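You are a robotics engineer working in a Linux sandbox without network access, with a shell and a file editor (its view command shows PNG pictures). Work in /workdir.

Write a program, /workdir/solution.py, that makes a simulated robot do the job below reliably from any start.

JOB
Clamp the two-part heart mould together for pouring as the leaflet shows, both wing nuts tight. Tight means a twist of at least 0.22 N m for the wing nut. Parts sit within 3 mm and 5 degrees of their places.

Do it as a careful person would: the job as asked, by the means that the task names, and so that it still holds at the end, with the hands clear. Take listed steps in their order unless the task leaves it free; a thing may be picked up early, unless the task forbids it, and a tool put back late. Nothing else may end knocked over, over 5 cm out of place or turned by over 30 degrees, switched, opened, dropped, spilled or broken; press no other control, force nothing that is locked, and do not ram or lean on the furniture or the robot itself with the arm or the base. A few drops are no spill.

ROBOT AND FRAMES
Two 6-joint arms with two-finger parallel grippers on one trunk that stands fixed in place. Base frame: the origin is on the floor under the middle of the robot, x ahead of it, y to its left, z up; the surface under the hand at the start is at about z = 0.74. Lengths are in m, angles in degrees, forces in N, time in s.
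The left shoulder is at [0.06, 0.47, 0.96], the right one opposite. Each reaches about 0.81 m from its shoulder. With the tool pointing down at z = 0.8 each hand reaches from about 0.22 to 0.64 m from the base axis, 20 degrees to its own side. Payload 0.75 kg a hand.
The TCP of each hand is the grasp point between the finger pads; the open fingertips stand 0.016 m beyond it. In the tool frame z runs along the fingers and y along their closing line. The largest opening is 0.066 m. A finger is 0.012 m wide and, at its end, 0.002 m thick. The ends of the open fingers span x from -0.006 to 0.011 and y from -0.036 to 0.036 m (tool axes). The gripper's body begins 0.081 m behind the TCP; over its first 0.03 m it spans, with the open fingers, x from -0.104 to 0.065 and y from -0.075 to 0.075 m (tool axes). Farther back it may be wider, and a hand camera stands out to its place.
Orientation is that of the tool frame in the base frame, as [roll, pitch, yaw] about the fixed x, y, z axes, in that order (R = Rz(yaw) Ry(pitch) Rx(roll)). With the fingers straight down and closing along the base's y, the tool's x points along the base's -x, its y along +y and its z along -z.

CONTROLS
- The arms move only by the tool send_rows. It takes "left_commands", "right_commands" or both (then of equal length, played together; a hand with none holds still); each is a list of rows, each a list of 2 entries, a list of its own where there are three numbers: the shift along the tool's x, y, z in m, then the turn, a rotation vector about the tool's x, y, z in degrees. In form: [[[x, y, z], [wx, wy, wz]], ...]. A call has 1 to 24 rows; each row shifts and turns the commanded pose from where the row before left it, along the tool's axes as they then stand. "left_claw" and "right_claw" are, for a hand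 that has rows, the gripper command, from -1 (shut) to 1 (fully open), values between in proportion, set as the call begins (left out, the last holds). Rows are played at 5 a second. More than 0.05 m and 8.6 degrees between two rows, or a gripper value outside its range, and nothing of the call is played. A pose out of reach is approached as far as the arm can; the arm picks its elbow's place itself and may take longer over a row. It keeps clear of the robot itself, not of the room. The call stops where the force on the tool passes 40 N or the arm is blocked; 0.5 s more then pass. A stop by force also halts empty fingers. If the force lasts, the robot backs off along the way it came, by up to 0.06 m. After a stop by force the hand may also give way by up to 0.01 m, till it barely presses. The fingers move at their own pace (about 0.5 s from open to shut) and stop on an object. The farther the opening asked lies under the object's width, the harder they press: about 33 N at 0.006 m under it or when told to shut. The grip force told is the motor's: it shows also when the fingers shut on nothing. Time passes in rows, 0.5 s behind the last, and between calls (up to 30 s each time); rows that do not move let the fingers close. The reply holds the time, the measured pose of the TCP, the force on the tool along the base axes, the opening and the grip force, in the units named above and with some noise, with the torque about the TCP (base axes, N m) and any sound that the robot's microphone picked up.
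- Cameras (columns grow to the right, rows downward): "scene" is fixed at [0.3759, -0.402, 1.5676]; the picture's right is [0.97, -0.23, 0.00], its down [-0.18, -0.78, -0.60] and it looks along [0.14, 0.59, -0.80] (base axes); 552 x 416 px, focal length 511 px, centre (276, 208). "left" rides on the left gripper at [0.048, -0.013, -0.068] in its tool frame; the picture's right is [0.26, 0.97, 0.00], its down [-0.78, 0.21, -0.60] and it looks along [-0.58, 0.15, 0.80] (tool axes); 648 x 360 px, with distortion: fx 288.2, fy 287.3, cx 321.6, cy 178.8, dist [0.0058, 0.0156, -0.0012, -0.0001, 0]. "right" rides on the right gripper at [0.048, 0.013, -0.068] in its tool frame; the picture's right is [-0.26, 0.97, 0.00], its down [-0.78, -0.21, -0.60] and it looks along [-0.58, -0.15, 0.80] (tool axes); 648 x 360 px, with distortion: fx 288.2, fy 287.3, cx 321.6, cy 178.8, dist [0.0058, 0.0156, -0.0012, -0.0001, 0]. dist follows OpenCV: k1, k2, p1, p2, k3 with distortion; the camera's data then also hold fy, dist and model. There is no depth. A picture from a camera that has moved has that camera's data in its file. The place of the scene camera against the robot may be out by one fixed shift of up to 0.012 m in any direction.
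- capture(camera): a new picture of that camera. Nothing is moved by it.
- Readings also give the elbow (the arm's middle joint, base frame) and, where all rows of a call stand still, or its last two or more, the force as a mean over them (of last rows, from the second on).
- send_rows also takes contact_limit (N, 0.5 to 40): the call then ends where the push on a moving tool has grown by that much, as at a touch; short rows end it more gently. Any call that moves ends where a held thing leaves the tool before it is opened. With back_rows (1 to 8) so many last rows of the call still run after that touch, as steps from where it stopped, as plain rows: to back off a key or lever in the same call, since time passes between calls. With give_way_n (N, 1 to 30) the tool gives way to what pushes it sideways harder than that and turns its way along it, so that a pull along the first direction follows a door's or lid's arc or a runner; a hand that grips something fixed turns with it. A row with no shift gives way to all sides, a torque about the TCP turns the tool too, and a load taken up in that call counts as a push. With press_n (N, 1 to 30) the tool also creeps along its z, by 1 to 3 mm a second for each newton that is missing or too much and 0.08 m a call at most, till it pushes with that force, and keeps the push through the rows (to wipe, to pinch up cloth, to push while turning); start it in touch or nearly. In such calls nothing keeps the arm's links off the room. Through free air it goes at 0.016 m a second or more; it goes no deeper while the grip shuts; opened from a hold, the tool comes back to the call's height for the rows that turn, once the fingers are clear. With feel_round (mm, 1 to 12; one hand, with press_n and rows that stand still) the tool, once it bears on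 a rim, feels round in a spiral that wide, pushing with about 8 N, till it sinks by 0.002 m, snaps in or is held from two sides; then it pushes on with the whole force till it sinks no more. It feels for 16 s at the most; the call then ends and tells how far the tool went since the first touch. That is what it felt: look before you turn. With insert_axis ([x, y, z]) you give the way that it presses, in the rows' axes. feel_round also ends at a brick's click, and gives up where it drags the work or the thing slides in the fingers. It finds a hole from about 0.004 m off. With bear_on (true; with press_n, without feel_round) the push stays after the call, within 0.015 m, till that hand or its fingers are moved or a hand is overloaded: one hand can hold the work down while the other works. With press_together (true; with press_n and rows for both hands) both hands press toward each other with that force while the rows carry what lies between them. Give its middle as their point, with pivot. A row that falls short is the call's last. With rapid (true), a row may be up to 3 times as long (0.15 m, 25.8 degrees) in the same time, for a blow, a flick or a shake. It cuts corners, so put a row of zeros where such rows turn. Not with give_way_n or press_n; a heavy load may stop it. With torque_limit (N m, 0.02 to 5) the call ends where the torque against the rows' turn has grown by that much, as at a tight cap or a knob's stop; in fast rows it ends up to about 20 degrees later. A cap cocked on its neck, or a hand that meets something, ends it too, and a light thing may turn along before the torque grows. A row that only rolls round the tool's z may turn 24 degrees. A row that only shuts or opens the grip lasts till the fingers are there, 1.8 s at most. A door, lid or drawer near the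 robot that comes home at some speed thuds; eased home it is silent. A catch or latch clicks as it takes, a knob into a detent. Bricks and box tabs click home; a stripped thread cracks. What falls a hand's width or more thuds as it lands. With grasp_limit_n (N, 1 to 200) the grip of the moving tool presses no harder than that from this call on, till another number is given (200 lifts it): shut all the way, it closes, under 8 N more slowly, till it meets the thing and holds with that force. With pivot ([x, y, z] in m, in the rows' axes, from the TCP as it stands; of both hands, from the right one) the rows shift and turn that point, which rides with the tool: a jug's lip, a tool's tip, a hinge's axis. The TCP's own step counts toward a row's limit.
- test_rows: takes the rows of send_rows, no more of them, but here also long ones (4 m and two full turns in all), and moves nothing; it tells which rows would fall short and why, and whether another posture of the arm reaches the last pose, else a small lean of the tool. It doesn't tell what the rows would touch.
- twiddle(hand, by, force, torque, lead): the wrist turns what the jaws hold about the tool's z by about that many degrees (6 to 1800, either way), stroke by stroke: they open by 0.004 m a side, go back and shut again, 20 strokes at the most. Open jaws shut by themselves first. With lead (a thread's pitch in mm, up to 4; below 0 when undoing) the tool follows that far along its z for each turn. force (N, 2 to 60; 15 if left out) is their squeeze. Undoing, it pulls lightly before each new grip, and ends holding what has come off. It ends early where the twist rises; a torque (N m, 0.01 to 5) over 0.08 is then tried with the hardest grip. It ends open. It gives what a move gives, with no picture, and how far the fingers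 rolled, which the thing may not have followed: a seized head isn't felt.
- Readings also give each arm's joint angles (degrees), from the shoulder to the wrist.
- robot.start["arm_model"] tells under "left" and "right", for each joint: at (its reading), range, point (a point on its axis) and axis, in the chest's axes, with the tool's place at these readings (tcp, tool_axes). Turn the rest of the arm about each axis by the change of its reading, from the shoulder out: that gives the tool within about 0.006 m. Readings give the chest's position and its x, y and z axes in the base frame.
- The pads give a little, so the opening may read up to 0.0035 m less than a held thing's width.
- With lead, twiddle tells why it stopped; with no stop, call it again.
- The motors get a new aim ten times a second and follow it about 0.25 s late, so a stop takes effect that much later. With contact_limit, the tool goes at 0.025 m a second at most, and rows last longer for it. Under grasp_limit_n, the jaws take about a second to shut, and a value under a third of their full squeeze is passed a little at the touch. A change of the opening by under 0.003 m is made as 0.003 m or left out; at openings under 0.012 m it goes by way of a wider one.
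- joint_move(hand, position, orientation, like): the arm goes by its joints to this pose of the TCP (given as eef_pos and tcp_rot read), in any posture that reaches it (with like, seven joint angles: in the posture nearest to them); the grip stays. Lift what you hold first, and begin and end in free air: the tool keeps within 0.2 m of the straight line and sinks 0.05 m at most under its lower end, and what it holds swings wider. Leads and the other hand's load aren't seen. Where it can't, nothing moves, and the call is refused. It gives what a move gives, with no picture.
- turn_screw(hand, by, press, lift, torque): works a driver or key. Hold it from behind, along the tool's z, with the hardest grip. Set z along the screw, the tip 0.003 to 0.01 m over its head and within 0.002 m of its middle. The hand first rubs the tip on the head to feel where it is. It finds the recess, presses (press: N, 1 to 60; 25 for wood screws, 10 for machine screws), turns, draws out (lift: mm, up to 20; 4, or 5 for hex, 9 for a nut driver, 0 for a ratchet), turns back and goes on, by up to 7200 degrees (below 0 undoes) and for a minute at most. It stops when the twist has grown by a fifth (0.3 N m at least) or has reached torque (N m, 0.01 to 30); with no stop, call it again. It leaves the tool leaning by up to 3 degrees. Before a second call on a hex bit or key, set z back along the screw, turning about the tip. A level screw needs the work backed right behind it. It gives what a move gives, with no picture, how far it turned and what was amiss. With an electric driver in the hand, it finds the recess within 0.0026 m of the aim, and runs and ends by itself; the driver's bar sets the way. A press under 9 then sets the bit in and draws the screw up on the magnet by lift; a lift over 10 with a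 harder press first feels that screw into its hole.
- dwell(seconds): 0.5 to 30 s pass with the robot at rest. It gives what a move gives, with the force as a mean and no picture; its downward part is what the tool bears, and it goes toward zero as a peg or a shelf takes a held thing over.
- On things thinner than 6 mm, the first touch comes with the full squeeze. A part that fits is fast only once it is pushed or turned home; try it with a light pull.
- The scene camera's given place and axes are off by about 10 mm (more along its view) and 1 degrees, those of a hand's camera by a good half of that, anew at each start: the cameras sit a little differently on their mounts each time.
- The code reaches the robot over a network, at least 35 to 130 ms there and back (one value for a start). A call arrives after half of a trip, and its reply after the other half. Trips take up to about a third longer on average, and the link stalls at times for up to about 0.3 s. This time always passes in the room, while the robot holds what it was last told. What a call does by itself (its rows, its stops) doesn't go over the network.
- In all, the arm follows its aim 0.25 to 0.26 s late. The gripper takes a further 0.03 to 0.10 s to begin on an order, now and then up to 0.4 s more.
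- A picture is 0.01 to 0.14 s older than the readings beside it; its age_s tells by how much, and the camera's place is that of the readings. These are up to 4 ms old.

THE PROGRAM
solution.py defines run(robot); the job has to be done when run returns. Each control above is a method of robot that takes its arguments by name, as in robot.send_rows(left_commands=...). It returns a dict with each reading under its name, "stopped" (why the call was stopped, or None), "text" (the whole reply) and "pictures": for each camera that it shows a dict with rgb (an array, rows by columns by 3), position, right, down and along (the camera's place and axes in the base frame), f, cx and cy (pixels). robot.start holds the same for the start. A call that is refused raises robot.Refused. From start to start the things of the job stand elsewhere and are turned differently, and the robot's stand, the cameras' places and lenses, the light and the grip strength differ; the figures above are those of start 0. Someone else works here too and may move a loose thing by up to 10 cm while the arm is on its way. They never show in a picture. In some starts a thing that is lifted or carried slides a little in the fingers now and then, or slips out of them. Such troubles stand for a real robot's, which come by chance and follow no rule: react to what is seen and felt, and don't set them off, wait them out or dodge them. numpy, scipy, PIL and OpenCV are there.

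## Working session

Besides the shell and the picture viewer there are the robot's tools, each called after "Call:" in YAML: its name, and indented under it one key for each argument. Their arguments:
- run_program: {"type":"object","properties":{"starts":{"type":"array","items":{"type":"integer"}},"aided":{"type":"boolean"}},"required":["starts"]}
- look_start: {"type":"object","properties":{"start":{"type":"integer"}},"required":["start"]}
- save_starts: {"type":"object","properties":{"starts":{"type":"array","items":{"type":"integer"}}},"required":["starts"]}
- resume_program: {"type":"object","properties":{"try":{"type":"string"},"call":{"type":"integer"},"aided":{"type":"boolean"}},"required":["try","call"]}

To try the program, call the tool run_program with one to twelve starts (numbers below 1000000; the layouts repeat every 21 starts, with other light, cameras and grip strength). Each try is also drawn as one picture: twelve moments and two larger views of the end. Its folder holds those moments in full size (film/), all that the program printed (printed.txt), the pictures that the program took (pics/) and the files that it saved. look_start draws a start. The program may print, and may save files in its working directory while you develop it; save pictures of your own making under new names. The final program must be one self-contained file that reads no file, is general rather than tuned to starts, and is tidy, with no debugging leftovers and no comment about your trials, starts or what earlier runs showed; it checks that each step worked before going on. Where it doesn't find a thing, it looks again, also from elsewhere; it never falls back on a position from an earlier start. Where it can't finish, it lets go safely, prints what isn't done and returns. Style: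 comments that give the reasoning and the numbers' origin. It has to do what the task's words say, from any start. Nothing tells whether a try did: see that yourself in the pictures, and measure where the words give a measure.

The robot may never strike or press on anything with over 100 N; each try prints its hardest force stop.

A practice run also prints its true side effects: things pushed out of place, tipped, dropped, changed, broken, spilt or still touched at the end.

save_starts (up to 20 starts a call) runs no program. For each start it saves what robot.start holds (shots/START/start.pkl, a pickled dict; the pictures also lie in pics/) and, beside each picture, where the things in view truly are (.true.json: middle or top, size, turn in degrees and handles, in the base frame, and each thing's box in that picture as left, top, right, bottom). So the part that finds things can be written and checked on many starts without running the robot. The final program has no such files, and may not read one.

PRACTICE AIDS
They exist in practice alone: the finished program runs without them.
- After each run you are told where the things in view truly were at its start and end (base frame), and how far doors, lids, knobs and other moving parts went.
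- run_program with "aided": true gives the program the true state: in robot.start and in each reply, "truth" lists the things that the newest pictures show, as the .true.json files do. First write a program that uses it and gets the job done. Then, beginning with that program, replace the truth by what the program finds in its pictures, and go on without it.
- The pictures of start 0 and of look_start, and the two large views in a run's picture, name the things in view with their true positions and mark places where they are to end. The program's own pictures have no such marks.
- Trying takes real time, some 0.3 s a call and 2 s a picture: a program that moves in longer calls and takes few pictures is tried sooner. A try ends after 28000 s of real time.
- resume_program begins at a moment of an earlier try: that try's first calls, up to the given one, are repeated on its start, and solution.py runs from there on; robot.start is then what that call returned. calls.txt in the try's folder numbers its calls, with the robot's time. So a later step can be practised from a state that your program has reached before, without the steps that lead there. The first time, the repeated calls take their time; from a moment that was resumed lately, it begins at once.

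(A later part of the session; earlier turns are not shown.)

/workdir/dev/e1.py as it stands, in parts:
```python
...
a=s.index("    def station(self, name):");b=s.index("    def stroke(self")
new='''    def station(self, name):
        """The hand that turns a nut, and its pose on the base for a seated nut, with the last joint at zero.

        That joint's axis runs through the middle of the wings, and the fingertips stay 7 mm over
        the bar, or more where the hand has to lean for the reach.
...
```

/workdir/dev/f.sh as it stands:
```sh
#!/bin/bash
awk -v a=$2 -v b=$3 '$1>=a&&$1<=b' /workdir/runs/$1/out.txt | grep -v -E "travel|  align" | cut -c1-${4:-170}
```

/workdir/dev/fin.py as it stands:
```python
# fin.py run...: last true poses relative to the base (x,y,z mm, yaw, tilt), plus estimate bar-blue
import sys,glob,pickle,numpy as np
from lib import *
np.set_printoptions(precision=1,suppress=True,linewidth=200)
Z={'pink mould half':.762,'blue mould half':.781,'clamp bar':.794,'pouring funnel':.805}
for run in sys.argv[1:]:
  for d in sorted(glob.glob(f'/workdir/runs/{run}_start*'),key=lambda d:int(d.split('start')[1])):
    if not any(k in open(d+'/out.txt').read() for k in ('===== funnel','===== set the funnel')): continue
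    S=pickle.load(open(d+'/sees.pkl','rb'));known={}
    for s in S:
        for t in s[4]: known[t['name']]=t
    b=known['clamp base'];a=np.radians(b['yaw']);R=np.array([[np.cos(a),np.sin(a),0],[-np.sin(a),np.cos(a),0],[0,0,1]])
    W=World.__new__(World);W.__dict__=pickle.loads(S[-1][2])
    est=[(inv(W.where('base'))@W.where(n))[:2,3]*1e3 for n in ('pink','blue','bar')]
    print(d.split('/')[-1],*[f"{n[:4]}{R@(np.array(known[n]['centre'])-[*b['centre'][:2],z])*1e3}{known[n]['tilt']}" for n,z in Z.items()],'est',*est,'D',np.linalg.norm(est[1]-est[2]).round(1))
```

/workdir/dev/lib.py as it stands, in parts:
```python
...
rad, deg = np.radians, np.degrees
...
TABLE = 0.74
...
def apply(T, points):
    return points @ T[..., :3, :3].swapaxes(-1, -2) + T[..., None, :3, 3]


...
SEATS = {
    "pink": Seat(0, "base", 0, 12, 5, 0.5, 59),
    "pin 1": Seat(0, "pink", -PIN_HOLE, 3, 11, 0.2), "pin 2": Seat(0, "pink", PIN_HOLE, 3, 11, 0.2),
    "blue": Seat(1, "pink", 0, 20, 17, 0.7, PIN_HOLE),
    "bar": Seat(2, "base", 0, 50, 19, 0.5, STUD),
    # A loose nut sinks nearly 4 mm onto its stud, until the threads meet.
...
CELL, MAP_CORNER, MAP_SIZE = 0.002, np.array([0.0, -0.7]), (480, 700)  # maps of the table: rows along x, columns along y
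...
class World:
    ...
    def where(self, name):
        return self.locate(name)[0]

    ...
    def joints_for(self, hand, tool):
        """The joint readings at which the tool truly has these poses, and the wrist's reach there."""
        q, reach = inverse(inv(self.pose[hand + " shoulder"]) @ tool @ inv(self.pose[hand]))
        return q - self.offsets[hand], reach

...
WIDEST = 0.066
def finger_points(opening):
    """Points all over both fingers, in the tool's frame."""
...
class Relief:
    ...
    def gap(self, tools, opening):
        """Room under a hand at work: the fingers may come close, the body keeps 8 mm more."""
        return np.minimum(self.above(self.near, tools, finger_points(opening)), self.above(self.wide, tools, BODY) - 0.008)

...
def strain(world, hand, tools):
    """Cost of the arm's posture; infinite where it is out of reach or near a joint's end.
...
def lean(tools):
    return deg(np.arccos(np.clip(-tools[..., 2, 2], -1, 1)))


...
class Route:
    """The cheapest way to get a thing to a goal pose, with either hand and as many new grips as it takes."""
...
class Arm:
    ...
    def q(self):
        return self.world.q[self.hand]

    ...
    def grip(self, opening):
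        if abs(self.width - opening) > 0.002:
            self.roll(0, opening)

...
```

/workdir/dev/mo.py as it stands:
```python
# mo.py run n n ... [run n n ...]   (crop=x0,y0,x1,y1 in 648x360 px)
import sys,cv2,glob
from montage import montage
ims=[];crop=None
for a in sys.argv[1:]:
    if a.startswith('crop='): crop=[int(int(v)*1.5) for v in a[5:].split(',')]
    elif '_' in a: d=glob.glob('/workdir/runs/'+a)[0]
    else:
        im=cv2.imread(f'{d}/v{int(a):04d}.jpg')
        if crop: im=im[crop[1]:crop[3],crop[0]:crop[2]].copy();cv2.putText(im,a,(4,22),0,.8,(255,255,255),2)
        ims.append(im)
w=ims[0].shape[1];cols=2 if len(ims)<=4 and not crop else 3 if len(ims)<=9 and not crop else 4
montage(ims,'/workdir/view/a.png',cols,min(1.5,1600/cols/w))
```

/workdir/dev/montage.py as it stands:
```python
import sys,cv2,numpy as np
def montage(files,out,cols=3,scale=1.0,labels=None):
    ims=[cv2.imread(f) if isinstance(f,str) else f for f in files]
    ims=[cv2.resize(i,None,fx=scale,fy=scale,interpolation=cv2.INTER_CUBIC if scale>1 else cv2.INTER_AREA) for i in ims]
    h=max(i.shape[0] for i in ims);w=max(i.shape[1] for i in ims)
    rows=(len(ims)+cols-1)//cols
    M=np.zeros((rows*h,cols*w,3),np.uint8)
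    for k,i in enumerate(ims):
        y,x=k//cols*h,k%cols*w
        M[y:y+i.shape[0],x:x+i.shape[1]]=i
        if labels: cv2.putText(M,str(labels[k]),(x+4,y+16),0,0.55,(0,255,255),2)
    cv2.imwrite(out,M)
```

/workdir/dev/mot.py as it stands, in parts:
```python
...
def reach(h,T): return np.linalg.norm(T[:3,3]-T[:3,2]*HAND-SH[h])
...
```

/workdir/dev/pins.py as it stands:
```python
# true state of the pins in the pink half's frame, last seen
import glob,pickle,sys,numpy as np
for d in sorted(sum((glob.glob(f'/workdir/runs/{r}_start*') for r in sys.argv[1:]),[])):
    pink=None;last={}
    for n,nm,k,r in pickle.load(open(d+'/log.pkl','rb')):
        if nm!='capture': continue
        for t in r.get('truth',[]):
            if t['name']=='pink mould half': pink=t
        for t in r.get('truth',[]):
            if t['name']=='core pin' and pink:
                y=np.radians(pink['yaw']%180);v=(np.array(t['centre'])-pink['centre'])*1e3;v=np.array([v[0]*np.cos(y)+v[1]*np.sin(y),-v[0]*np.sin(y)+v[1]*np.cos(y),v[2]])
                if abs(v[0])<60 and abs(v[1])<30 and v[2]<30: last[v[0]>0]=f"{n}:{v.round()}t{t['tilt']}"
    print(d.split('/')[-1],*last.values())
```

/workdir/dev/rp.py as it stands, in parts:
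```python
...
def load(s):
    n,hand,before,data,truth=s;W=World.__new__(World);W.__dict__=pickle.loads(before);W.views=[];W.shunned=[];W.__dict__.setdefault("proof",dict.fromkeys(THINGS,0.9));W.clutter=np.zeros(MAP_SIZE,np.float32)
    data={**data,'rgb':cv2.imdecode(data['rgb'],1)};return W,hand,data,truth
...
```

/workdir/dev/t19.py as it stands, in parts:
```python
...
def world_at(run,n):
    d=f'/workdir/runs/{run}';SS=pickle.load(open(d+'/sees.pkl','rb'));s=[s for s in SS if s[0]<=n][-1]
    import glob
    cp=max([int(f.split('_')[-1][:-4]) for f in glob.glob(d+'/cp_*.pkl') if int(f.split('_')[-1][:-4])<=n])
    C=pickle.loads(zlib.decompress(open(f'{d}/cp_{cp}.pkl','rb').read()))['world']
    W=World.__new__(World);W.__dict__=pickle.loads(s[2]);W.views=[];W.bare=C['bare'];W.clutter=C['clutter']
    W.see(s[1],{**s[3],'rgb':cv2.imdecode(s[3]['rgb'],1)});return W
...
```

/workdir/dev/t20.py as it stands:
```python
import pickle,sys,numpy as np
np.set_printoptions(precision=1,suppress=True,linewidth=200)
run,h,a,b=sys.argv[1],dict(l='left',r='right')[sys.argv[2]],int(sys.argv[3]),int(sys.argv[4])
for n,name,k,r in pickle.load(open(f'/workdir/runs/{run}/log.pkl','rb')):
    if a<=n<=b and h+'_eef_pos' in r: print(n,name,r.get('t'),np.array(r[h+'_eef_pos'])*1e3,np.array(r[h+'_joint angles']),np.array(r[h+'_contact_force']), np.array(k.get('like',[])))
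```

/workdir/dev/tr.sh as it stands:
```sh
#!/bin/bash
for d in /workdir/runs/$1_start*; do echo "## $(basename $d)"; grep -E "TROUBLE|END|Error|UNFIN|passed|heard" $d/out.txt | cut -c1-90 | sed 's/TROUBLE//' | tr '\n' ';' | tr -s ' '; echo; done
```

Call:
run_program:
  starts: [152,137,143,171,196,159,157,189,148,170,130,132]
  aided: true

```text
start 152: the program ran to its end; ended at 940 s after 770 calls; force stops 0; side effects: none; picture: runs/045_start152/film.png
truly, at the start (base frame, m): clamp base middle [0.404, 0.005, 0.774], turned 32.0 degrees; pink mould half middle [0.317, 0.217, 0.75], turned 80.0 degrees; core pin middle [0.562, -0.143, 0.765], turned -102.0 degrees; core pin middle [0.554, -0.183, 0.765], turned -102.0 degrees; blue mould half middle [0.446, 0.295, 0.749], turned 67.0 degrees; clamp bar middle [0.594, 0.045, 0.756], turned -93.0 degrees; pouring funnel middle [0.289, -0.246, 0.765], turned 37.0 degrees; wing nut middle [0.635, -0.105, 0.748], turned 95.0 degrees; wing nut middle [0.57, -0.324, 0.748], turned 21.0 degrees; parts block middle [0.553, -0.188, 0.75], turned -102.0 degrees; clamp bar rest middle [0.594, 0.045, 0.746], turned -93.0 degrees
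truly, at the end (base frame, m): clamp base middle [0.405, 0.004, 0.774], turned 31.0 degrees; pink mould half middle [0.405, 0.004, 0.762], turned -149.0 degrees; blue mould half middle [0.406, 0.005, 0.781], turned -149.0 degrees; clamp bar middle [0.405, 0.005, 0.794], turned -149.0 degrees; pouring funnel middle [0.406, 0.005, 0.805], turned 177.0 degrees; wing nut middle [0.338, -0.037, 0.808], turned -29.0 degrees; wing nut middle [0.471, 0.045, 0.808], turned -47.0 degrees; cottage ridge beam middle [0.514, 0.41, 0.746], turned -90.0 degrees

start 137: the program ran to its end; ended at 1184 s after 980 calls; force stops 0; side effects: none; picture: runs/045_start137/film.png
truly, at the start (base frame, m): clamp base middle [0.355, -0.049, 0.774], turned -2.0 degrees; pink mould half middle [0.386, 0.21, 0.75], turned -65.0 degrees; core pin middle [0.555, -0.234, 0.765], turned -108.0 degrees; core pin middle [0.542, -0.272, 0.765], turned -108.0 degrees; blue mould half middle [0.582, 0.161, 0.749], turned -79.0 degrees; clamp bar middle [0.64, -0.088, 0.756], turned -60.0 degrees; pouring funnel middle [0.519, -0.097, 0.765], turned 137.0 degrees; wing nut middle [0.451, -0.277, 0.748], turned -62.0 degrees; wing nut middle [0.68, -0.271, 0.748], turned 127.0 degrees; parts block middle [0.541, -0.277, 0.75], turned -108.0 degrees; cottage ridge beam middle [0.514, 0.311, 0.746], turned -90.0 degrees; clamp bar rest middle [0.64, -0.088, 0.746], turned -60.0 degrees; cottage roof slab middle [0.514, 0.383, 0.754], turned 90.0 degrees
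truly, at the end (base frame, m): clamp base middle [0.354, -0.05, 0.774], turned -3.0 degrees; pink mould half middle [0.355, -0.051, 0.762], turned 177.0 degrees; core pin middle [0.385, -0.053, 0.772], turned -93.0 degrees; core pin middle [0.323, -0.049, 0.772], turned 117.0 degrees; blue mould half middle [0.355, -0.05, 0.781], turned -3.0 degrees; clamp bar middle [0.354, -0.05, 0.794], turned -3.0 degrees; pouring funnel middle [0.355, -0.05, 0.805], turned 130.0 degrees; wing nut middle [0.432, -0.055, 0.808], turned -72.0 degrees; wing nut middle [0.276, -0.046, 0.808], turned 95.0 degrees; cottage roof slab middle [0.514, 0.383, 0.754], turned 90.0 degrees; cottage ridge beam middle [0.514, 0.311, 0.746], turned -90.0 degrees; parts block middle [0.541, -0.276, 0.75], turned -108.0 degrees

start 143: the program ran to its end; ended at 1005 s after 848 calls; force stops 0; side effects: none; picture: runs/045_start143/film.png
truly, at the start (base frame, m): clamp base middle [0.444, -0.038, 0.774], turned 107.0 degrees; pink mould half middle [0.428, 0.147, 0.75], turned 28.0 degrees; core pin middle [0.689, -0.201, 0.765], turned -86.0 degrees; core pin middle [0.691, -0.241, 0.765], turned -86.0 degrees; blue mould half middle [0.68, 0.208, 0.749], turned 59.0 degrees; clamp bar middle [0.652, -0.054, 0.756], turned -74.0 degrees; pouring funnel middle [0.489, -0.223, 0.765], turned -154.0 degrees; wing nut middle [0.415, -0.376, 0.748], turned 61.0 degrees; wing nut middle [0.41, -0.271, 0.748], turned 93.0 degrees; parts block middle [0.692, -0.246, 0.75], turned -86.0 degrees; clamp bar rest middle [0.652, -0.054, 0.746], turned -74.0 degrees
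truly, at the end (base frame, m): clamp base middle [0.444, -0.038, 0.774], turned 105.0 degrees; pink mould half middle [0.444, -0.037, 0.762], turned 105.0 degrees; blue mould half middle [0.445, -0.037, 0.781], turned 105.0 degrees; clamp bar middle [0.444, -0.037, 0.794], turned -75.0 degrees; pouring funnel middle [0.445, -0.037, 0.805], turned -136.0 degrees; wing nut middle [0.464, -0.113, 0.808], turned -85.0 degrees; wing nut middle [0.424, 0.037, 0.808], turned -55.0 degrees; cottage roof slab middle [0.564, 0.433, 0.754], turned 90.0 degrees; cottage ridge beam middle [0.564, 0.36, 0.746], turned -90.0 degrees; cottage roof slab middle [0.564, 0.512, 0.754], turned -90.0 degrees

start 171: the program ran to its end; ended at 1053 s after 882 calls; force stops 0; side effects: none; picture: runs/045_start171/film.png
truly, at the start (base frame, m): clamp base middle [0.517, -0.01, 0.774], turned -98.0 degrees; pink mould half middle [0.462, 0.203, 0.75], turned -45.0 degrees; core pin middle [0.527, -0.202, 0.765], turned -100.0 degrees; core pin middle [0.521, -0.242, 0.765], turned -100.0 degrees; blue mould half middle [0.631, 0.205, 0.749], turned -57.0 degrees; clamp bar middle [0.639, -0.15, 0.756], turned -100.0 degrees; pouring funnel middle [0.409, -0.296, 0.765], turned -106.0 degrees; wing nut middle [0.347, -0.038, 0.748], turned -55.0 degrees; wing nut middle [0.349, -0.163, 0.748], turned 63.0 degrees; parts block middle [0.52, -0.247, 0.75], turned -100.0 degrees; clamp bar rest middle [0.639, -0.15, 0.746], turned -100.0 degrees; cottage ridge beam middle [0.514, 0.31, 0.746], turned -90.0 degrees; cottage roof slab middle [0.514, 0.383, 0.754], turned 90.0 degrees
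truly, at the end (base frame, m): clamp base middle [0.519, -0.011, 0.774], turned -98.0 degrees; pink mould half middle [0.519, -0.01, 0.762], turned 83.0 degrees; blue mould half middle [0.519, -0.01, 0.781], turned 83.0 degrees; clamp bar middle [0.519, -0.011, 0.794], turned -98.0 degrees; pouring funnel middle [0.519, -0.01, 0.805], turned 120.0 degrees; wing nut middle [0.529, 0.067, 0.808], turned 122.0 degrees; wing nut middle [0.508, -0.088, 0.808], turned 152.0 degrees; cottage roof slab middle [0.514, 0.383, 0.754], turned 90.0 degrees; cottage roof slab middle [0.514, 0.462, 0.754], turned -90.0 degrees; cottage ridge beam middle [0.514, 0.31, 0.746], turned -90.0 degrees; cottage base middle [0.519, 0.597, 0.752], turned -90.0 degrees; parts block middle [0.518, -0.247, 0.75], turned -99.0 degrees

start 196: the program ran to its end; ended at 965 s after 805 calls; force stops 0; side effects: none; picture: runs/045_start196/film.png
truly, at the start (base frame, m): clamp base middle [0.418, -0.045, 0.774], turned -172.0 degrees; pink mould half middle [0.37, 0.135, 0.75], turned -149.0 degrees; core pin middle [0.579, -0.237, 0.765], turned -90.0 degrees; core pin middle [0.579, -0.277, 0.765], turned -90.0 degrees; blue mould half middle [0.595, 0.164, 0.749], turned 116.0 degrees; clamp bar middle [0.623, -0.095, 0.756], turned -124.0 degrees; pouring funnel middle [0.43, -0.352, 0.765], turned 59.0 degrees; wing nut middle [0.657, -0.341, 0.748], turned 27.0 degrees; wing nut middle [0.443, -0.162, 0.748], turned -89.0 degrees; parts block middle [0.579, -0.282, 0.75], turned -90.0 degrees; clamp bar rest middle [0.623, -0.095, 0.746], turned -124.0 degrees
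truly, at the end (base frame, m): clamp base middle [0.419, -0.045, 0.774], turned -172.0 degrees; pink mould half middle [0.419, -0.045, 0.762], turned -172.0 degrees; core pin middle [0.388, -0.049, 0.772], turned -22.0 degrees; blue mould half middle [0.419, -0.044, 0.781], turned 8.0 degrees; clamp bar middle [0.419, -0.044, 0.794], turned -172.0 degrees; pouring funnel middle [0.419, -0.043, 0.805], turned -29.0 degrees; wing nut middle [0.496, -0.034, 0.808], turned -11.0 degrees; wing nut middle [0.342, -0.056, 0.808], turned -63.0 degrees; cottage ridge beam middle [0.514, 0.31, 0.746], turned -90.0 degrees; parts block middle [0.58, -0.282, 0.75], turned -90.0 degrees

start 159: the program ran to its end; ended at 1083 s after 883 calls; force stops 0; side effects: none; picture: runs/045_start159/film.png
truly, at the start (base frame, m): clamp base middle [0.444, 0.001, 0.774], turned -10.0 degrees; pink mould half middle [0.416, 0.188, 0.75], turned 6.0 degrees; core pin middle [0.528, -0.299, 0.765], turned -89.0 degrees; core pin middle [0.529, -0.339, 0.765], turned -89.0 degrees; blue mould half middle [0.582, 0.202, 0.749], turned 55.0 degrees; clamp bar middle [0.623, -0.04, 0.756], turned -89.0 degrees; pouring funnel middle [0.423, -0.135, 0.765], turned -25.0 degrees; wing nut middle [0.28, -0.255, 0.748], turned -139.0 degrees; wing nut middle [0.558, -0.146, 0.748], turned 2.0 degrees; cottage ridge beam middle [0.514, 0.31, 0.746], turned -90.0 degrees; clamp bar rest middle [0.623, -0.04, 0.746], turned -89.0 degrees; parts block middle [0.529, -0.344, 0.75], turned -89.0 degrees; cottage roof slab middle [0.514, 0.383, 0.754], turned 90.0 degrees
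truly, at the end (base frame, m): clamp base middle [0.446, 0.001, 0.774], turned -11.0 degrees; pink mould half middle [0.446, 0.001, 0.762], turned 169.0 degrees; blue mould half middle [0.447, 0.001, 0.781], turned -11.0 degrees; clamp bar middle [0.447, 0.001, 0.794], turned 169.0 degrees; pouring funnel middle [0.447, 0.001, 0.805], turned -111.0 degrees; wing nut middle [0.369, 0.015, 0.808], turned 118.0 degrees; wing nut middle [0.522, -0.014, 0.808], turned 45.0 degrees; cottage roof slab middle [0.514, 0.462, 0.754], turned -90.0 degrees; cottage roof slab middle [0.514, 0.383, 0.754], turned 90.0 degrees; parts block middle [0.527, -0.346, 0.75], turned -89.0 degrees; cottage ridge beam middle [0.514, 0.31, 0.746], turned -90.0 degrees; cottage base middle [0.519, 0.597, 0.752], turned -90.0 degrees

start 157: the program ran to its end; ended at 1014 s after 737 calls; force stops 0; side effects: none; picture: runs/045_start157/film.png
truly, at the start (base frame, m): clamp base middle [0.335, 0.02, 0.774], turned 94.0 degrees; pink mould half middle [0.392, 0.24, 0.75], turned 77.0 degrees; core pin middle [0.563, -0.148, 0.765], turned -86.0 degrees; core pin middle [0.566, -0.188, 0.765], turned -86.0 degrees; blue mould half middle [0.561, 0.213, 0.749], turned -141.0 degrees; clamp bar middle [0.541, 0.026, 0.756], turned -116.0 degrees; pouring funnel middle [0.665, -0.174, 0.765], turned -120.0 degrees; wing nut middle [0.463, -0.233, 0.748], turned 49.0 degrees; wing nut middle [0.376, -0.15, 0.748], turned 73.0 degrees; clamp bar rest middle [0.541, 0.026, 0.746], turned -116.0 degrees; parts block middle [0.566, -0.193, 0.75], turned -86.0 degrees; cottage ridge beam middle [0.514, 0.41, 0.746], turned -90.0 degrees
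truly, at the end (base frame, m): clamp base middle [0.335, 0.021, 0.774], turned 93.0 degrees; pink mould half middle [0.335, 0.021, 0.762], turned 93.0 degrees; blue mould half middle [0.335, 0.022, 0.781], turned 93.0 degrees; clamp bar middle [0.335, 0.021, 0.794], turned -87.0 degrees; pouring funnel middle [0.732, -0.2, 0.756], turned -115.0 degrees; wing nut middle [0.331, 0.099, 0.808], turned -88.0 degrees; wing nut middle [0.339, -0.057, 0.808], turned -177.0 degrees; parts block middle [0.566, -0.192, 0.75], turned -86.0 degrees; clamp bar rest middle [0.541, 0.025, 0.746], turned -116.0 degrees; heart mould leaflet middle [0.834, 0.114, 0.873], turned -90.0 degrees; cottage ridge beam middle [0.514, 0.41, 0.746], turned -90.0 degrees; cottage roof slab middle [0.514, 0.483, 0.754], turned 90.0 degrees; cottage roof slab middle [0.514, 0.562, 0.754], turned -90.0 degrees

start 189: the program ran to its end; ended at 921 s after 796 calls; force stops 0; side effects: none; picture: runs/045_start189/film.png
truly, at the start (base frame, m): clamp base middle [0.487, 0.135, 0.774], turned -87.0 degrees; pink mould half middle [0.378, 0.087, 0.75], turned 82.0 degrees; core pin middle [0.553, -0.101, 0.765], turned -107.0 degrees; core pin middle [0.541, -0.139, 0.765], turned -107.0 degrees; blue mould half middle [0.559, 0.323, 0.749], turned 8.0 degrees; clamp bar middle [0.589, 0.068, 0.756], turned -93.0 degrees; pouring funnel middle [0.425, -0.075, 0.765], turned 125.0 degrees; wing nut middle [0.352, -0.028, 0.748], turned -154.0 degrees; wing nut middle [0.645, -0.176, 0.748], turned 172.0 degrees; parts block middle [0.54, -0.144, 0.75], turned -107.0 degrees; clamp bar rest middle [0.589, 0.068, 0.746], turned -93.0 degrees
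truly, at the end (base frame, m): clamp base middle [0.487, 0.135, 0.774], turned -88.0 degrees; pink mould half middle [0.487, 0.135, 0.762], turned 92.0 degrees; blue mould half middle [0.486, 0.136, 0.781], turned -88.0 degrees; clamp bar middle [0.486, 0.136, 0.794], turned -88.0 degrees; pouring funnel middle [0.486, 0.135, 0.805], turned 117.0 degrees; wing nut middle [0.489, 0.057, 0.808], turned 62.0 degrees; wing nut middle [0.484, 0.213, 0.808], turned -73.0 degrees; cottage ridge beam middle [0.514, 0.51, 0.746], turned -90.0 degrees; cottage roof slab middle [0.514, 0.583, 0.754], turned 90.0 degrees; cottage roof slab middle [0.514, 0.662, 0.754], turned -90.0 degrees

start 148: the program ran to its end; ended at 1023 s after 862 calls; force stops 0; side effects: none; picture: runs/045_start148/film.png
truly, at the start (base frame, m): clamp base middle [0.341, 0.02, 0.774], turned 141.0 degrees; pink mould half middle [0.339, 0.224, 0.75], turned 92.0 degrees; core pin middle [0.559, -0.171, 0.765], turned -126.0 degrees; core pin middle [0.536, -0.204, 0.765], turned -126.0 degrees; blue mould half middle [0.567, 0.227, 0.749], turned -99.0 degrees; clamp bar middle [0.617, -0.018, 0.756], turned -66.0 degrees; pouring funnel middle [0.512, -0.371, 0.765], turned 27.0 degrees; wing nut middle [0.522, 0.123, 0.748], turned 12.0 degrees; wing nut middle [0.298, -0.332, 0.748], turned 161.0 degrees; parts block middle [0.533, -0.208, 0.75], turned -126.0 degrees; clamp bar rest middle [0.617, -0.018, 0.746], turned -66.0 degrees; cottage ridge beam middle [0.514, 0.36, 0.746], turned -90.0 degrees
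truly, at the end (base frame, m): clamp base middle [0.341, 0.02, 0.774], turned 139.0 degrees; pink mould half middle [0.341, 0.019, 0.762], turned 139.0 degrees; blue mould half middle [0.341, 0.02, 0.781], turned -40.0 degrees; clamp bar middle [0.341, 0.021, 0.794], turned 139.0 degrees; pouring funnel middle [0.342, 0.021, 0.805], turned 84.0 degrees; wing nut middle [0.282, 0.071, 0.808], turned -24.0 degrees; wing nut middle [0.4, -0.031, 0.808], turned 108.0 degrees; cottage roof slab middle [0.514, 0.433, 0.754], turned 90.0 degrees; cottage ridge beam middle [0.514, 0.36, 0.746], turned -90.0 degrees; cottage roof slab middle [0.514, 0.512, 0.754], turned -90.0 degrees; cottage base middle [0.519, 0.647, 0.752], turned -90.0 degrees; parts block middle [0.533, -0.208, 0.75], turned -126.0 degrees

start 170: the program ran to its end; ended at 1079 s after 878 calls; force stops 0; side effects: none; picture: runs/045_start170/film.png
truly, at the start (base frame, m): clamp base middle [0.436, -0.011, 0.774], turned 83.0 degrees; pink mould half middle [0.456, 0.248, 0.75], turned 79.0 degrees; core pin middle [0.579, -0.12, 0.765], turned -91.0 degrees; core pin middle [0.578, -0.16, 0.765], turned -91.0 degrees; blue mould half middle [0.608, 0.273, 0.749], turned 77.0 degrees; clamp bar middle [0.577, 0.028, 0.756], turned -116.0 degrees; pouring funnel middle [0.441, -0.223, 0.765], turned 131.0 degrees; wing nut middle [0.503, -0.336, 0.748], turned 156.0 degrees; wing nut middle [0.284, -0.036, 0.748], turned -170.0 degrees; clamp bar rest middle [0.577, 0.028, 0.746], turned -116.0 degrees; parts block middle [0.578, -0.165, 0.75], turned -91.0 degrees; cottage ridge beam middle [0.514, 0.41, 0.746], turned -90.0 degrees
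truly, at the end (base frame, m): clamp base middle [0.436, -0.01, 0.774], turned 82.0 degrees; pink mould half middle [0.437, -0.01, 0.762], turned -97.0 degrees; blue mould half middle [0.437, -0.01, 0.781], turned 83.0 degrees; clamp bar middle [0.436, -0.01, 0.794], turned -97.0 degrees; pouring funnel middle [0.437, -0.01, 0.805], turned -176.0 degrees; wing nut middle [0.447, 0.067, 0.808], turned -63.0 degrees; wing nut middle [0.426, -0.088, 0.808], turned 53.0 degrees; cottage ridge beam middle [0.514, 0.41, 0.746], turned -90.0 degrees; cottage roof slab middle [0.514, 0.483, 0.754], turned 90.0 degrees; cottage roof slab middle [0.514, 0.562, 0.754], turned -90.0 degrees

start 130: the program ran to its end; ended at 874 s after 772 calls; force stops 0; side effects: none; picture: runs/045_start130/film.png
truly, at the start (base frame, m): clamp base middle [0.362, -0.111, 0.774], turned 174.0 degrees; pink mould half middle [0.449, 0.196, 0.75], turned -87.0 degrees; core pin middle [0.517, -0.26, 0.765], turned -77.0 degrees; blue mould half middle [0.576, 0.112, 0.749], turned 131.0 degrees; clamp bar middle [0.622, -0.165, 0.756], turned -81.0 degrees; pouring funnel middle [0.389, -0.241, 0.765], turned -139.0 degrees; wing nut middle [0.43, 0.02, 0.748], turned 6.0 degrees; wing nut middle [0.513, -0.383, 0.748], turned -99.0 degrees; parts block middle [0.518, -0.265, 0.75], turned -77.0 degrees; cottage ridge beam middle [0.514, 0.31, 0.746], turned -90.0 degrees; clamp bar rest middle [0.622, -0.165, 0.746], turned -81.0 degrees; cottage roof slab middle [0.514, 0.383, 0.754], turned 90.0 degrees; cottage roof heart middle [0.649, 0.322, 0.764], turned -90.0 degrees
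truly, at the end (base frame, m): clamp base middle [0.361, -0.11, 0.774], turned 171.0 degrees; pink mould half middle [0.36, -0.11, 0.762], turned 171.0 degrees; core pin middle [0.33, -0.105, 0.772], turned 81.0 degrees; blue mould half middle [0.36, -0.109, 0.781], turned 171.0 degrees; clamp bar middle [0.36, -0.11, 0.794], turned 172.0 degrees; pouring funnel middle [0.36, -0.109, 0.805], turned -111.0 degrees; wing nut middle [0.283, -0.098, 0.808], turned 35.0 degrees; wing nut middle [0.438, -0.122, 0.808], turned 100.0 degrees; cottage roof slab middle [0.514, 0.383, 0.754], turned 90.0 degrees; cottage ridge beam middle [0.514, 0.31, 0.746], turned -90.0 degrees; parts block middle [0.518, -0.265, 0.75], turned -77.0 degrees

start 132: the program ran to its end; ended at 848 s after 682 calls; force stops 0; side effects: none; picture: runs/045_start132/film.png
truly, at the start (base frame, m): clamp base middle [0.408, -0.009, 0.774], turned -117.0 degrees; pink mould half middle [0.388, 0.301, 0.75], turned 177.0 degrees; core pin middle [0.572, -0.135, 0.765], turned -91.0 degrees; core pin middle [0.572, -0.175, 0.765], turned -91.0 degrees; blue mould half middle [0.528, 0.208, 0.749], turned 13.0 degrees; clamp bar middle [0.585, 0.039, 0.756], turned -60.0 degrees; pouring funnel middle [0.651, -0.238, 0.765], turned -10.0 degrees; wing nut middle [0.466, -0.212, 0.748], turned 143.0 degrees; wing nut middle [0.441, -0.268, 0.748], turned 30.0 degrees; parts block middle [0.572, -0.18, 0.75], turned -91.0 degrees
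truly, at the end (base frame, m): clamp base middle [0.408, -0.008, 0.774], turned -118.0 degrees; pink mould half middle [0.408, -0.009, 0.762], turned -118.0 degrees; blue mould half middle [0.409, -0.007, 0.781], turned -118.0 degrees; clamp bar middle [0.408, -0.008, 0.794], turned -118.0 degrees; pouring funnel middle [0.409, -0.006, 0.805], turned 19.0 degrees; wing nut middle [0.372, -0.078, 0.808], turned 87.0 degrees; wing nut middle [0.444, 0.061, 0.808], turned 157.0 degrees; cottage ridge beam middle [0.514, 0.411, 0.746], turned -90.0 degrees; cottage roof slab middle [0.514, 0.483, 0.754], turned 90.0 degrees; cottage roof slab middle [0.514, 0.563, 0.754], turned -90.0 degrees; cottage roof heart middle [0.649, 0.423, 0.764], turned -90.0 degrees
```

```bash
cd /workdir/dev; cp -r src src_045; ./tr.sh 045; OMP_NUM_THREADS=1 python fin.py 045; OMP_NUM_THREADS=1 python pins.py 045
```

```text
## 045_start130
 23 pink does not show; 53 stopped (left hand): the held thing left the tool; the commanded pose is now ; 54 pink slipped out; 772 END t=874.1 real=1796;
## 045_start132
 680 END t=847.7 real=1748;
## 045_start137
 333 nut 1 does not show; 390 missed nut 1; 454 nut 1 slipped out; 508 nut 1 slipped out; 532 missed nut 1; 980 END t=1183.6 real=2246;
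## 045_start143
 152 pin 2 does not go in; 266 blue slipped out; 843 END t=1004.7 real=1973;
## 045_start148
 207 bar slipped out; 272 bar slipped out; 536 nut 2 does not show; 551 nut 2 is not where it was; 862 END t=1023.0 real=2005;
## 045_start152
 290 nut 1 does not show; 296 nut 1 is not where it was; 770 END t=940.3 real=1905;
## 045_start157
 628 funnel does not show; 639 funnel is out of reach; 649 funnel is out of reach; 660 funnel is out of reach; 671 funnel is out of reach; 682 funnel is out of reach; 693 funnel is out of reach; 704 funnel is out of reach; 715 funnel is out of reach; 726 funnel is out of reach; 737 funnel is out of reach; 737 END t=1013.6 real=1920;
## 045_start159
 321 nut 1 does not show; 328 nut 1 is not where it was; 597 nut 2 is not where it was; 882 END t=1083.3 real=2417;
## 045_start170
 393 nut 1 does not show; 429 nut 1 slipped out; 813 funnel does not show; 878 END t=1078.9 real=2167;
## 045_start171
 199 pin 2 does not go in; 278 blue does not show; 285 blue is not where it was; 882 END t=1053.0 real=2054;
## 045_start189
 129 pin 1 does not go in; 352 bar slipped out; 796 END t=921.0 real=1862;
## 045_start196
 214 blue slipped out; 803 END t=965.2 real=1941;
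045_start130 pink[1.  0.2 0. ]0 blue[ 1.1 -0.8  0. ]0 clam[1.  0.2 0. ]0 pour[ 1.1 -0.8  0. ]0 est [0.3 0.1] [-0.2 -1.1] [0.4 0.3] D 1.5
045_start132 pink[0.9 0.5 0. ]0 blue[-1.4  0.4  0. ]0 clam[0. 0. 0.]0 pour[-2.2 -0.1  0. ]0 est [0.1 0. ] [1.  0.1] [-0.6  0.3] D 1.5
045_start137 pink[ 1.1 -0.9  0. ]0 blue[1.  0.1 0. ]0 clam[0. 0. 0.]0 pour[1.  0.1 0. ]0 est [-0.5  0.5] [-1.1  0.3] [-0.1 -0.3] D 1.2
045_start143 pink[ 1.  -0.3  0. ]0 blue[ 0.7 -1.2  0. ]0 clam[ 1.  -0.3  0. ]0 pour[ 0.7 -1.2  0. ]0 est [-0.3 -0.5] [ 0.3 -0.6] [0.5 0.1] D 0.7
045_start148 pink[-0.7  0.8  0. ]0 blue[0. 0. 0.]0 clam[ 0.7 -0.8  0. ]0 pour[-0.1 -1.4  0. ]0 est [-0.4  0.2] [-0.2  0.2] [1.1 0.1] D 1.3
045_start152 pink[0. 0. 0.]0 blue[1.4 0.3 0. ]0 clam[0.5 0.9 0. ]0 pour[1.4 0.3 0. ]0 est [ 0.7 -0.3] [ 0.8 -1.1] [0.7 0.4] D 1.6
045_start157 pink[0. 0. 0.]0 blue[ 1.  -0.1  0. ]0 clam[0. 0. 0.]0 pour[-241.5 -384.9  -49. ]65 est [-0.1  0.3] [1.  0.4] [0.  0.1] D 1.0
045_start159 pink[0. 0. 0.]0 blue[1.  0.2 0. ]0 clam[1.  0.2 0. ]0 pour[1.  0.2 0. ]0 est [ 0.6 -0.2] [ 0.6 -0.1] [0.4 0.2] D 0.4
045_start170 pink[ 0.1 -1.   0. ]0 blue[ 0.1 -1.   0. ]0 clam[0. 0. 0.]0 pour[ 0.1 -1.   0. ]0 est [-0.4 -0.3] [-0.3 -1.8] [ 0.6 -0.2] D 1.8
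045_start171 pink[-1.  -0.1  0. ]0 blue[-1.  -0.1  0. ]0 clam[0. 0. 0.]0 pour[-1.  -0.1  0. ]0 est [0.3 0.7] [ 0.2 -0.3] [-0.3 -0.3] D 0.4
045_start189 pink[0. 0. 0.]0 blue[-1. -1.  0.]0 clam[-1. -1.  0.]0 pour[-0. -1.  0.]0 est [ 0.  -0.3] [0.5 0.5] [-0.   0.3] D 0.6
045_start196 pink[0. 0. 0.]0 blue[-0.1 -1.   0. ]0 clam[-0.1 -1.   0. ]0 pour[-0.3 -2.   0. ]0 est [-0.1  0.2] [0.6 1.1] [0.1 0.6] D 0.7
045_start130 327:[-31.   0.  10.]t1 771:[30. -0. 10.]t0
045_start132 679:[-30.  -0.  10.]t3 679:[32. -0. 10.]t4
045_start137 979:[-30.   0.  10.]t1 979:[32. -0. 10.]t0
045_start143 393:[-31.   0.  10.]t0 604:[32.  1. 10.]t0
045_start148 861:[-31.  -1.  10.]t1 861:[31. -1. 10.]t0
045_start152 240:[-31.   0.  10.]t1 232:[31.  1. 10.]t1
045_start157 219:[-30.   0.  10.]t0 437:[31. -0. 10.]t0
045_start159 881:[31. -0. 10.]t0 881:[-32.  -0.  10.]t0
045_start170 877:[-30.   0.  10.]t0 877:[31.  1. 10.]t0
045_start171 881:[-31.   0.  10.]t0 881:[31. -0. 10.]t0
045_start189 330:[-30.  -0.  10.]t0 500:[31. -1. 10.]t0
045_start196 802:[-31.   0.  10.]t0 311:[31. -0. 10.]t1
```

```bash
cd /workdir/dev; ./f.sh 045_start157 600 652 190; python - <<'EOF'
import pickle,numpy as np
last=None
for n,nm,k,r in pickle.load(open('/workdir/runs/045_start157/log.pkl','rb')):
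    for t in r.get('truth',[]):
        if 'funnel' in t['name']:
            v=(t['centre'],t['tilt'],t['yaw'])
            if v!=last: print(n,nm,v)
            last=v
EOF
python mo.py 045_start157 $(ls /workdir/runs/045_start157/ | grep '^v06[0-4]' | sed 's/v0//;s/.jpg//' | tail -6)
```

```text
 600   advance [(0.8, -0.6, 28.2), (0.4, -0.6, 15.8), (-0.5, -0.9, 3.8), (-0.0, -0.7, -0.5)]
 604   see l base:0.91/41[-4.9 -0.7  0.  -0.4  0.2] blue!:0.31/61 nut 2:0.73/94[-4.8 -0.8 -0.3 -0.2  0.7]
 604 stroke -1 gap -0.28 [-0.67  0.28 -0.78] 0.4 0
 605   rolled True 26.5 0.3 0.0217 [0.01, 0.08, 0.05]
 606 STOP stopped in row 10 (left hand): the torque grew by the amount asked; the commanded pose is now the measured one
 606   rolled False 47.4 0.0 0.0207 [-0.05, -0.02, 0.04]
 607   step 52 3.5 0.0211 [-0.14, -0.02, 0.46]
 608   step 57 2.2 0.0211 [-0.13, -0.17, 0.29]
 609   step 62 0.4 0.0219 [-0.02, 0.06, 0.06]
 610   step 67 2.9 0.0224 [-0.12, -0.05, 0.31]
 611 STOP stopped (left hand): the held thing left the tool; the commanded pose is now the measured one
 612   step 72 1.3 0.0222 [0.01, 0.1, 0.2]
 613   step 77 2.0 0.0226 [-0.01, 0.06, 0.28]
 614   step 82 3.2 0.0232 [0.15, 0.09, 0.48]
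 615   step 87 3.6 0.0234 [0.03, 0.0, 0.46]
 616 STOP stopped (left hand): the held thing left the tool; the commanded pose is now the measured one
 620 ===== set the funnel in t=819.4 real=1692
 620 route funnel right 5.9 False [ 7.  0. 51.] 30.0
 624   see r bar:0.92/134[-4.9 -0.1 -0.2  0.2  0.1]
 628   see r funnel!:0.00/184
 628 TROUBLE funnel does not show
 634   found funnel 0.85 [ 0.75 -0.21  0.74]
 634   see r funnel:0.97/185[-4.3  0.1 -0.4  0.   0. ]
 639   see l pink!:0.08/77 bar:0.83/179[-5.  -0.2 -0.2  0.1  0.1]
 639 route funnel left inf False [ 3.  0. 54.] 0.0
 639 TROUBLE funnel is out of reach
 645   see l pink!:0.01/75 bar:0.81/181[-5.  -0.2 -0.2  0.2  0.1]
 649   found funnel 0.8 [ 0.75 -0.21  0.74]
 649   see r funnel:0.92/193[-4.1  0.2 -0.5  0.   0. ]
 649 route funnel left inf False [ 3.  0. 54.] 0.0
 649 TROUBLE funnel is out of reach
1 joint_move ([0.665, -0.174, 0.765], 0, -120.0)
626 joint_move ([0.731, -0.199, 0.756], 64, -115.0)
627 dwell ([0.732, -0.2, 0.756], 65, -115.0)
```

```bash
cd /workdir/dev; python t20.py 045_start157 r 618 629; sed -n '/ 620 =====/,/ 634 /p' /workdir/runs/045_start157/out.txt | cut -c1-160; cat /workdir/runs/045_start157/printed.txt | tail -5; python - <<'EOF'
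import pickle,numpy as np
for n,nm,k,r in pickle.load(open('/workdir/runs/045_start157/log.pkl','rb')):
    if 615<n<630: print(n,nm,k.get('hand'),[ (t['centre'],t['tilt']) for t in r.get('truth',[]) if 'funnel' in t['name']])
EOF
```

```text
618 joint_move 817.5 [ 272.8 -429.1 1018. ] [ 10.5 -26.8   0.  123.9   0.3  82.6  10.2] [ 0.1  0.6 -0.1] [ 54.5  29.    0.   91.    0.1  56.2 -80.9]
619 joint_move 818.4 [ 272.8 -429.1 1018. ] [ 10.5 -26.8   0.  123.9   0.4  82.6  10.2] [0.1 0.5 0.1] [ 54.6  27.    0.   90.   -0.   59.3 -80.9]
620 joint_move 819.4 [ 272.8 -429.1 1018. ] [ 10.5 -26.8   0.  123.9   0.4  82.6  10.2] [ 0.9 -0.3  0. ] [ 54.6  23.9   0.   87.7  -0.   64.6 -80.9]
621 joint_move 823.9 [ 272.9 -429.1 1018. ] [ 10.5 -26.8   0.  123.9   0.4  82.6  10.2] [-0.3 -0.2 -0.2] [ 10.6 -27.6   0.  123.5  -0.3  82.4   8.4]
622 joint_move 826.6 [326.5  18.9 915.7] [  67.    27.2    0.    84.8  -23.2   43.8 -133.9] [-4.  -8.6 -0.8] [  66.9   26.8    0.    83.9  -23.2   43.6 -134.2]
623 dwell 827.8 [326.7  19.4 915.6] [  67.    27.2    0.    84.7  -23.2   43.7 -133.9] [-4.1 -8.   0.6] []
625 send_rows 830.1 [326.2  18.9 915.3] [  67.    27.2    0.    84.7  -23.    44.  -134.2] [-0.1 -2.4 -0.5] []
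626 joint_move 834.7 [ 632.6 -202.5  857.1] [ 22.1  44.2   0.   66.3  14.1  40.4 153. ] [-12.4  -5.6   0.5] [ 22.   43.7   0.   65.5  14.4  40.4 153.2]
627 dwell 835.8 [ 632.9 -202.7  857.2] [ 22.1  44.3   0.   66.3  14.1  40.4 153.1] [-11.5  -4.7   0.7] []
629 joint_move 837.0 [ 632.2 -203.4  858.8] [ 22.1  44.    0.   66.3  14.1  40.7 153.2] [13.9  5.5 -3.8] [ 22.   41.4   0.   66.8  14.3  40.5 153.2]
 620 ===== set the funnel in t=819.4 real=1692
 620 route funnel right 5.9 False [ 7.  0. 51.] 30.0
 620 travel 1 0.012
 621 travel 1 0.012
 624   see r bar:0.92/134[-4.9 -0.1 -0.2  0.2  0.1]
 625 travel 1 0.012
 628   see r funnel!:0.00/184
 628 TROUBLE funnel does not show
 631 travel 1 0.012
 634   found funnel 0.85 [ 0.75 -0.21  0.74]
616 joint_move left [([0.665, -0.174, 0.765], 0)]
617 send_rows None [([0.665, -0.174, 0.765], 0)]
618 joint_move left [([0.665, -0.174, 0.765], 0)]
619 joint_move left [([0.665, -0.174, 0.765], 0)]
620 joint_move left [([0.665, -0.174, 0.765], 0)]
621 joint_move left [([0.665, -0.174, 0.765], 0)]
622 joint_move right [([0.665, -0.174, 0.765], 0)]
623 dwell None [([0.665, -0.174, 0.765], 0)]
624 capture None [([0.665, -0.174, 0.765], 0)]
625 send_rows None [([0.665, -0.174, 0.765], 0)]
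626 joint_move right [([0.731, -0.199, 0.756], 64)]
627 dwell None [([0.732, -0.2, 0.756], 65)]
628 capture None [([0.732, -0.2, 0.756], 65)]
629 joint_move right [([0.732, -0.2, 0.756], 65)]
```

View /workdir/view/a.png

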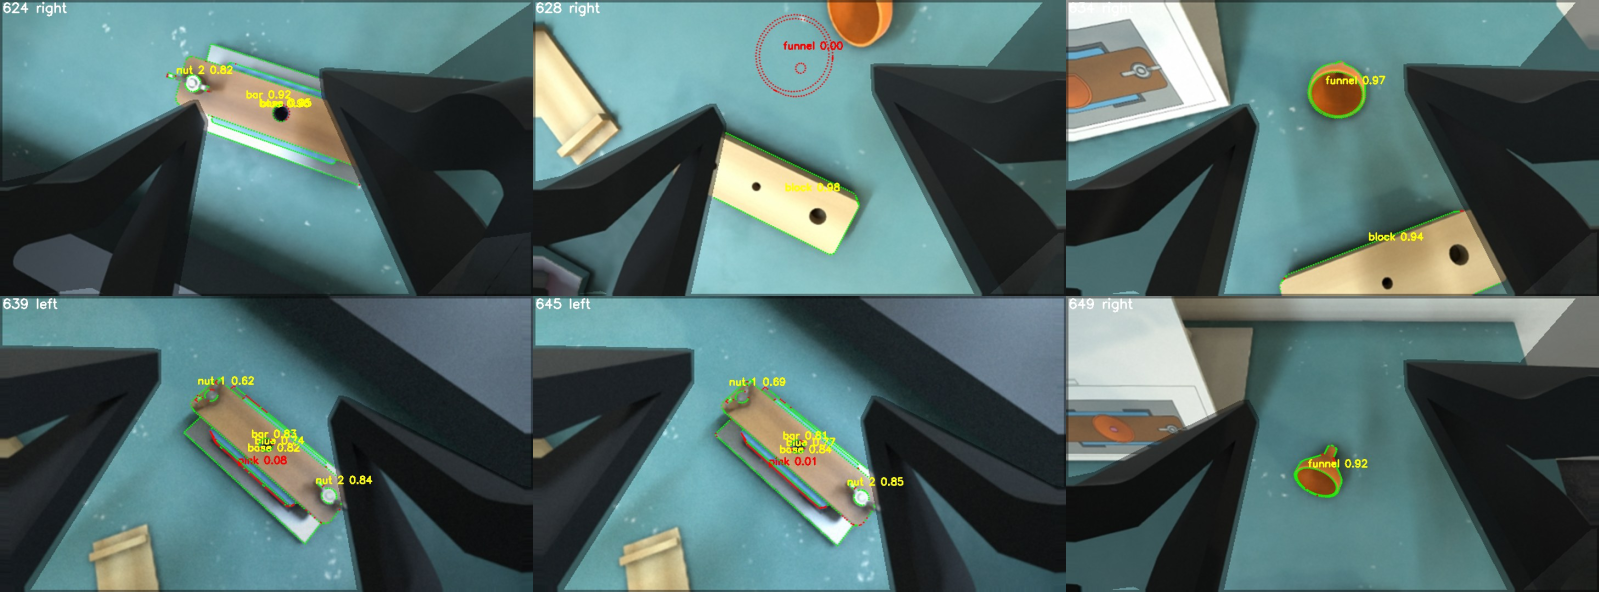

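```bash
cd /workdir/dev; cat > t23.py <<'EOF'
from t19 import *
W=world_at('045_start157',639);pickle.dump({k:v for k,v in W.__dict__.items() if k!='picture'},open('/tmp/w157.pkl','wb'))
T=W.where('funnel');print(T)
R=Route(W,'funnel',W.where('bar')@SEATS['funnel'].pose);print(R.cost)
tools=(T@R.grip.symmetries[:,None]@R.grip.grasps).reshape(-1,4,4);tools=tools[lean(tools)<58]
s=strain(W,'right',tools);g=R.relief.gap(tools,WIDEST);q,reach=W.joints_for('right',tools)
low=apply(tools,finger_points(WIDEST))[...,2].min(-1)-TABLE
print(len(tools),np.isfinite(s).sum(),(g>-0.0002).sum())
for k in np.argsort(reach)[:400:12]: print(lean(tools[k]).round(),reach[k].round(3),deg(q[k]).round(),s[k].round(1),(g[k]*1e3).round(1),(low[k]*1e3).round(1))
im=np.clip(W.clutter*2000,0,255).astype(np.uint8);im=cv2.cvtColor(im,cv2.COLOR_GRAY2BGR);im[...,1]=np.clip((R.relief.near-TABLE)*3000,0,255)
c=((T[:2,3]-MAP_CORNER)/CELL).astype(int);cv2.circle(im,(c[1],c[0]),10,(0,0,255),2);cv2.imwrite('/workdir/view/a.png',im[::-1,::-1])
EOF
OMP_NUM_THREADS=1 python t23.py
```

```text
[[-0.36  0.39 -0.85  0.75]
 [-0.93 -0.15  0.32 -0.21]
 [ 0.    0.91  0.42  0.75]
 [ 0.    0.    0.    1.  ]]
inf
300 33 116
53.0 0.55 [ 24.  61.  61. -45.   6. 129.] inf -13.8 -9.0
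57.0 0.559 [ 30.  64.  57. -76.  24. 163.] 3.0 -22.3 -9.3
45.0 0.566 [  21.   63.   53.   16.   19. -120.] 2.2 -6.6 -6.6
56.0 0.574 [ 32.  68.  49. -68.  33. -35.] inf -22.0 -7.0
44.0 0.581 [17. 67. 45. 35. 32. 41.] inf -6.1 -6.1
52.0 0.586 [ 32.  71.  41. -57.  40. -66.] inf -29.9 -0.0
56.0 0.593 [ 33.  74.  35. -60.  46. 106.] inf -2.9 4.8
45.0 0.6 [14. 75. 28. 41. 48. 38.] inf -6.6 -6.6
33.0 0.606 [  27.   79.   15.  -17.   56. -113.] inf 4.2 4.2
56.0 0.612 [  35.   86.   12.  -55.   60. -123.] inf -43.2 4.8
28.0 0.617 [  20.   80.   12.   11.   62. -126.] inf 0.5 0.5
58.0 0.624 [ 36.  86.  12. -57.  63.  38.] inf -3.7 -3.7
35.0 0.632 [ 30.  81.  12. -29.  66.  57.] inf 14.6 14.6
22.0 0.64 [  26.   79.   12.  -10.   70. -126.] inf 9.4 9.4
42.0 0.647 [ 33.  82.  12. -40.  71.  47.] inf 4.2 4.2
57.0 0.657 [  37.   86.   12.  -57.   76. -161.] inf -9.3 -9.3
13.0 0.665 [23. 78. 12. -1. 77. 49.] inf 9.9 9.9
51.0 0.674 [ 36.  84.  12. -51.  79.  25.] inf -7.1 -7.1
9.0 0.685 [  21.   78.   12.    7.   84. -134.] inf 10.6 10.6
5.0 0.695 [  24.   78.   12.   -3.   86. -135.] inf 15.6 15.6
23.0 0.708 [  29.   79.   12.  -22.   90. -141.] inf 4.6 4.6
38.0 0.723 [  33.   81.   12.  -37.   94. -151.] inf -3.7 -3.7
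37.0 0.739 [  32.   81.   12.  -35.   99. -151.] inf -3.4 -3.4
18.0 0.756 [ 26.  78.  12. -13. 101.  37.] inf 5.4 5.4
52.0 0.777 [  35.   83.   12.  -47.  109. -163.] inf -25.0 -8.8
```

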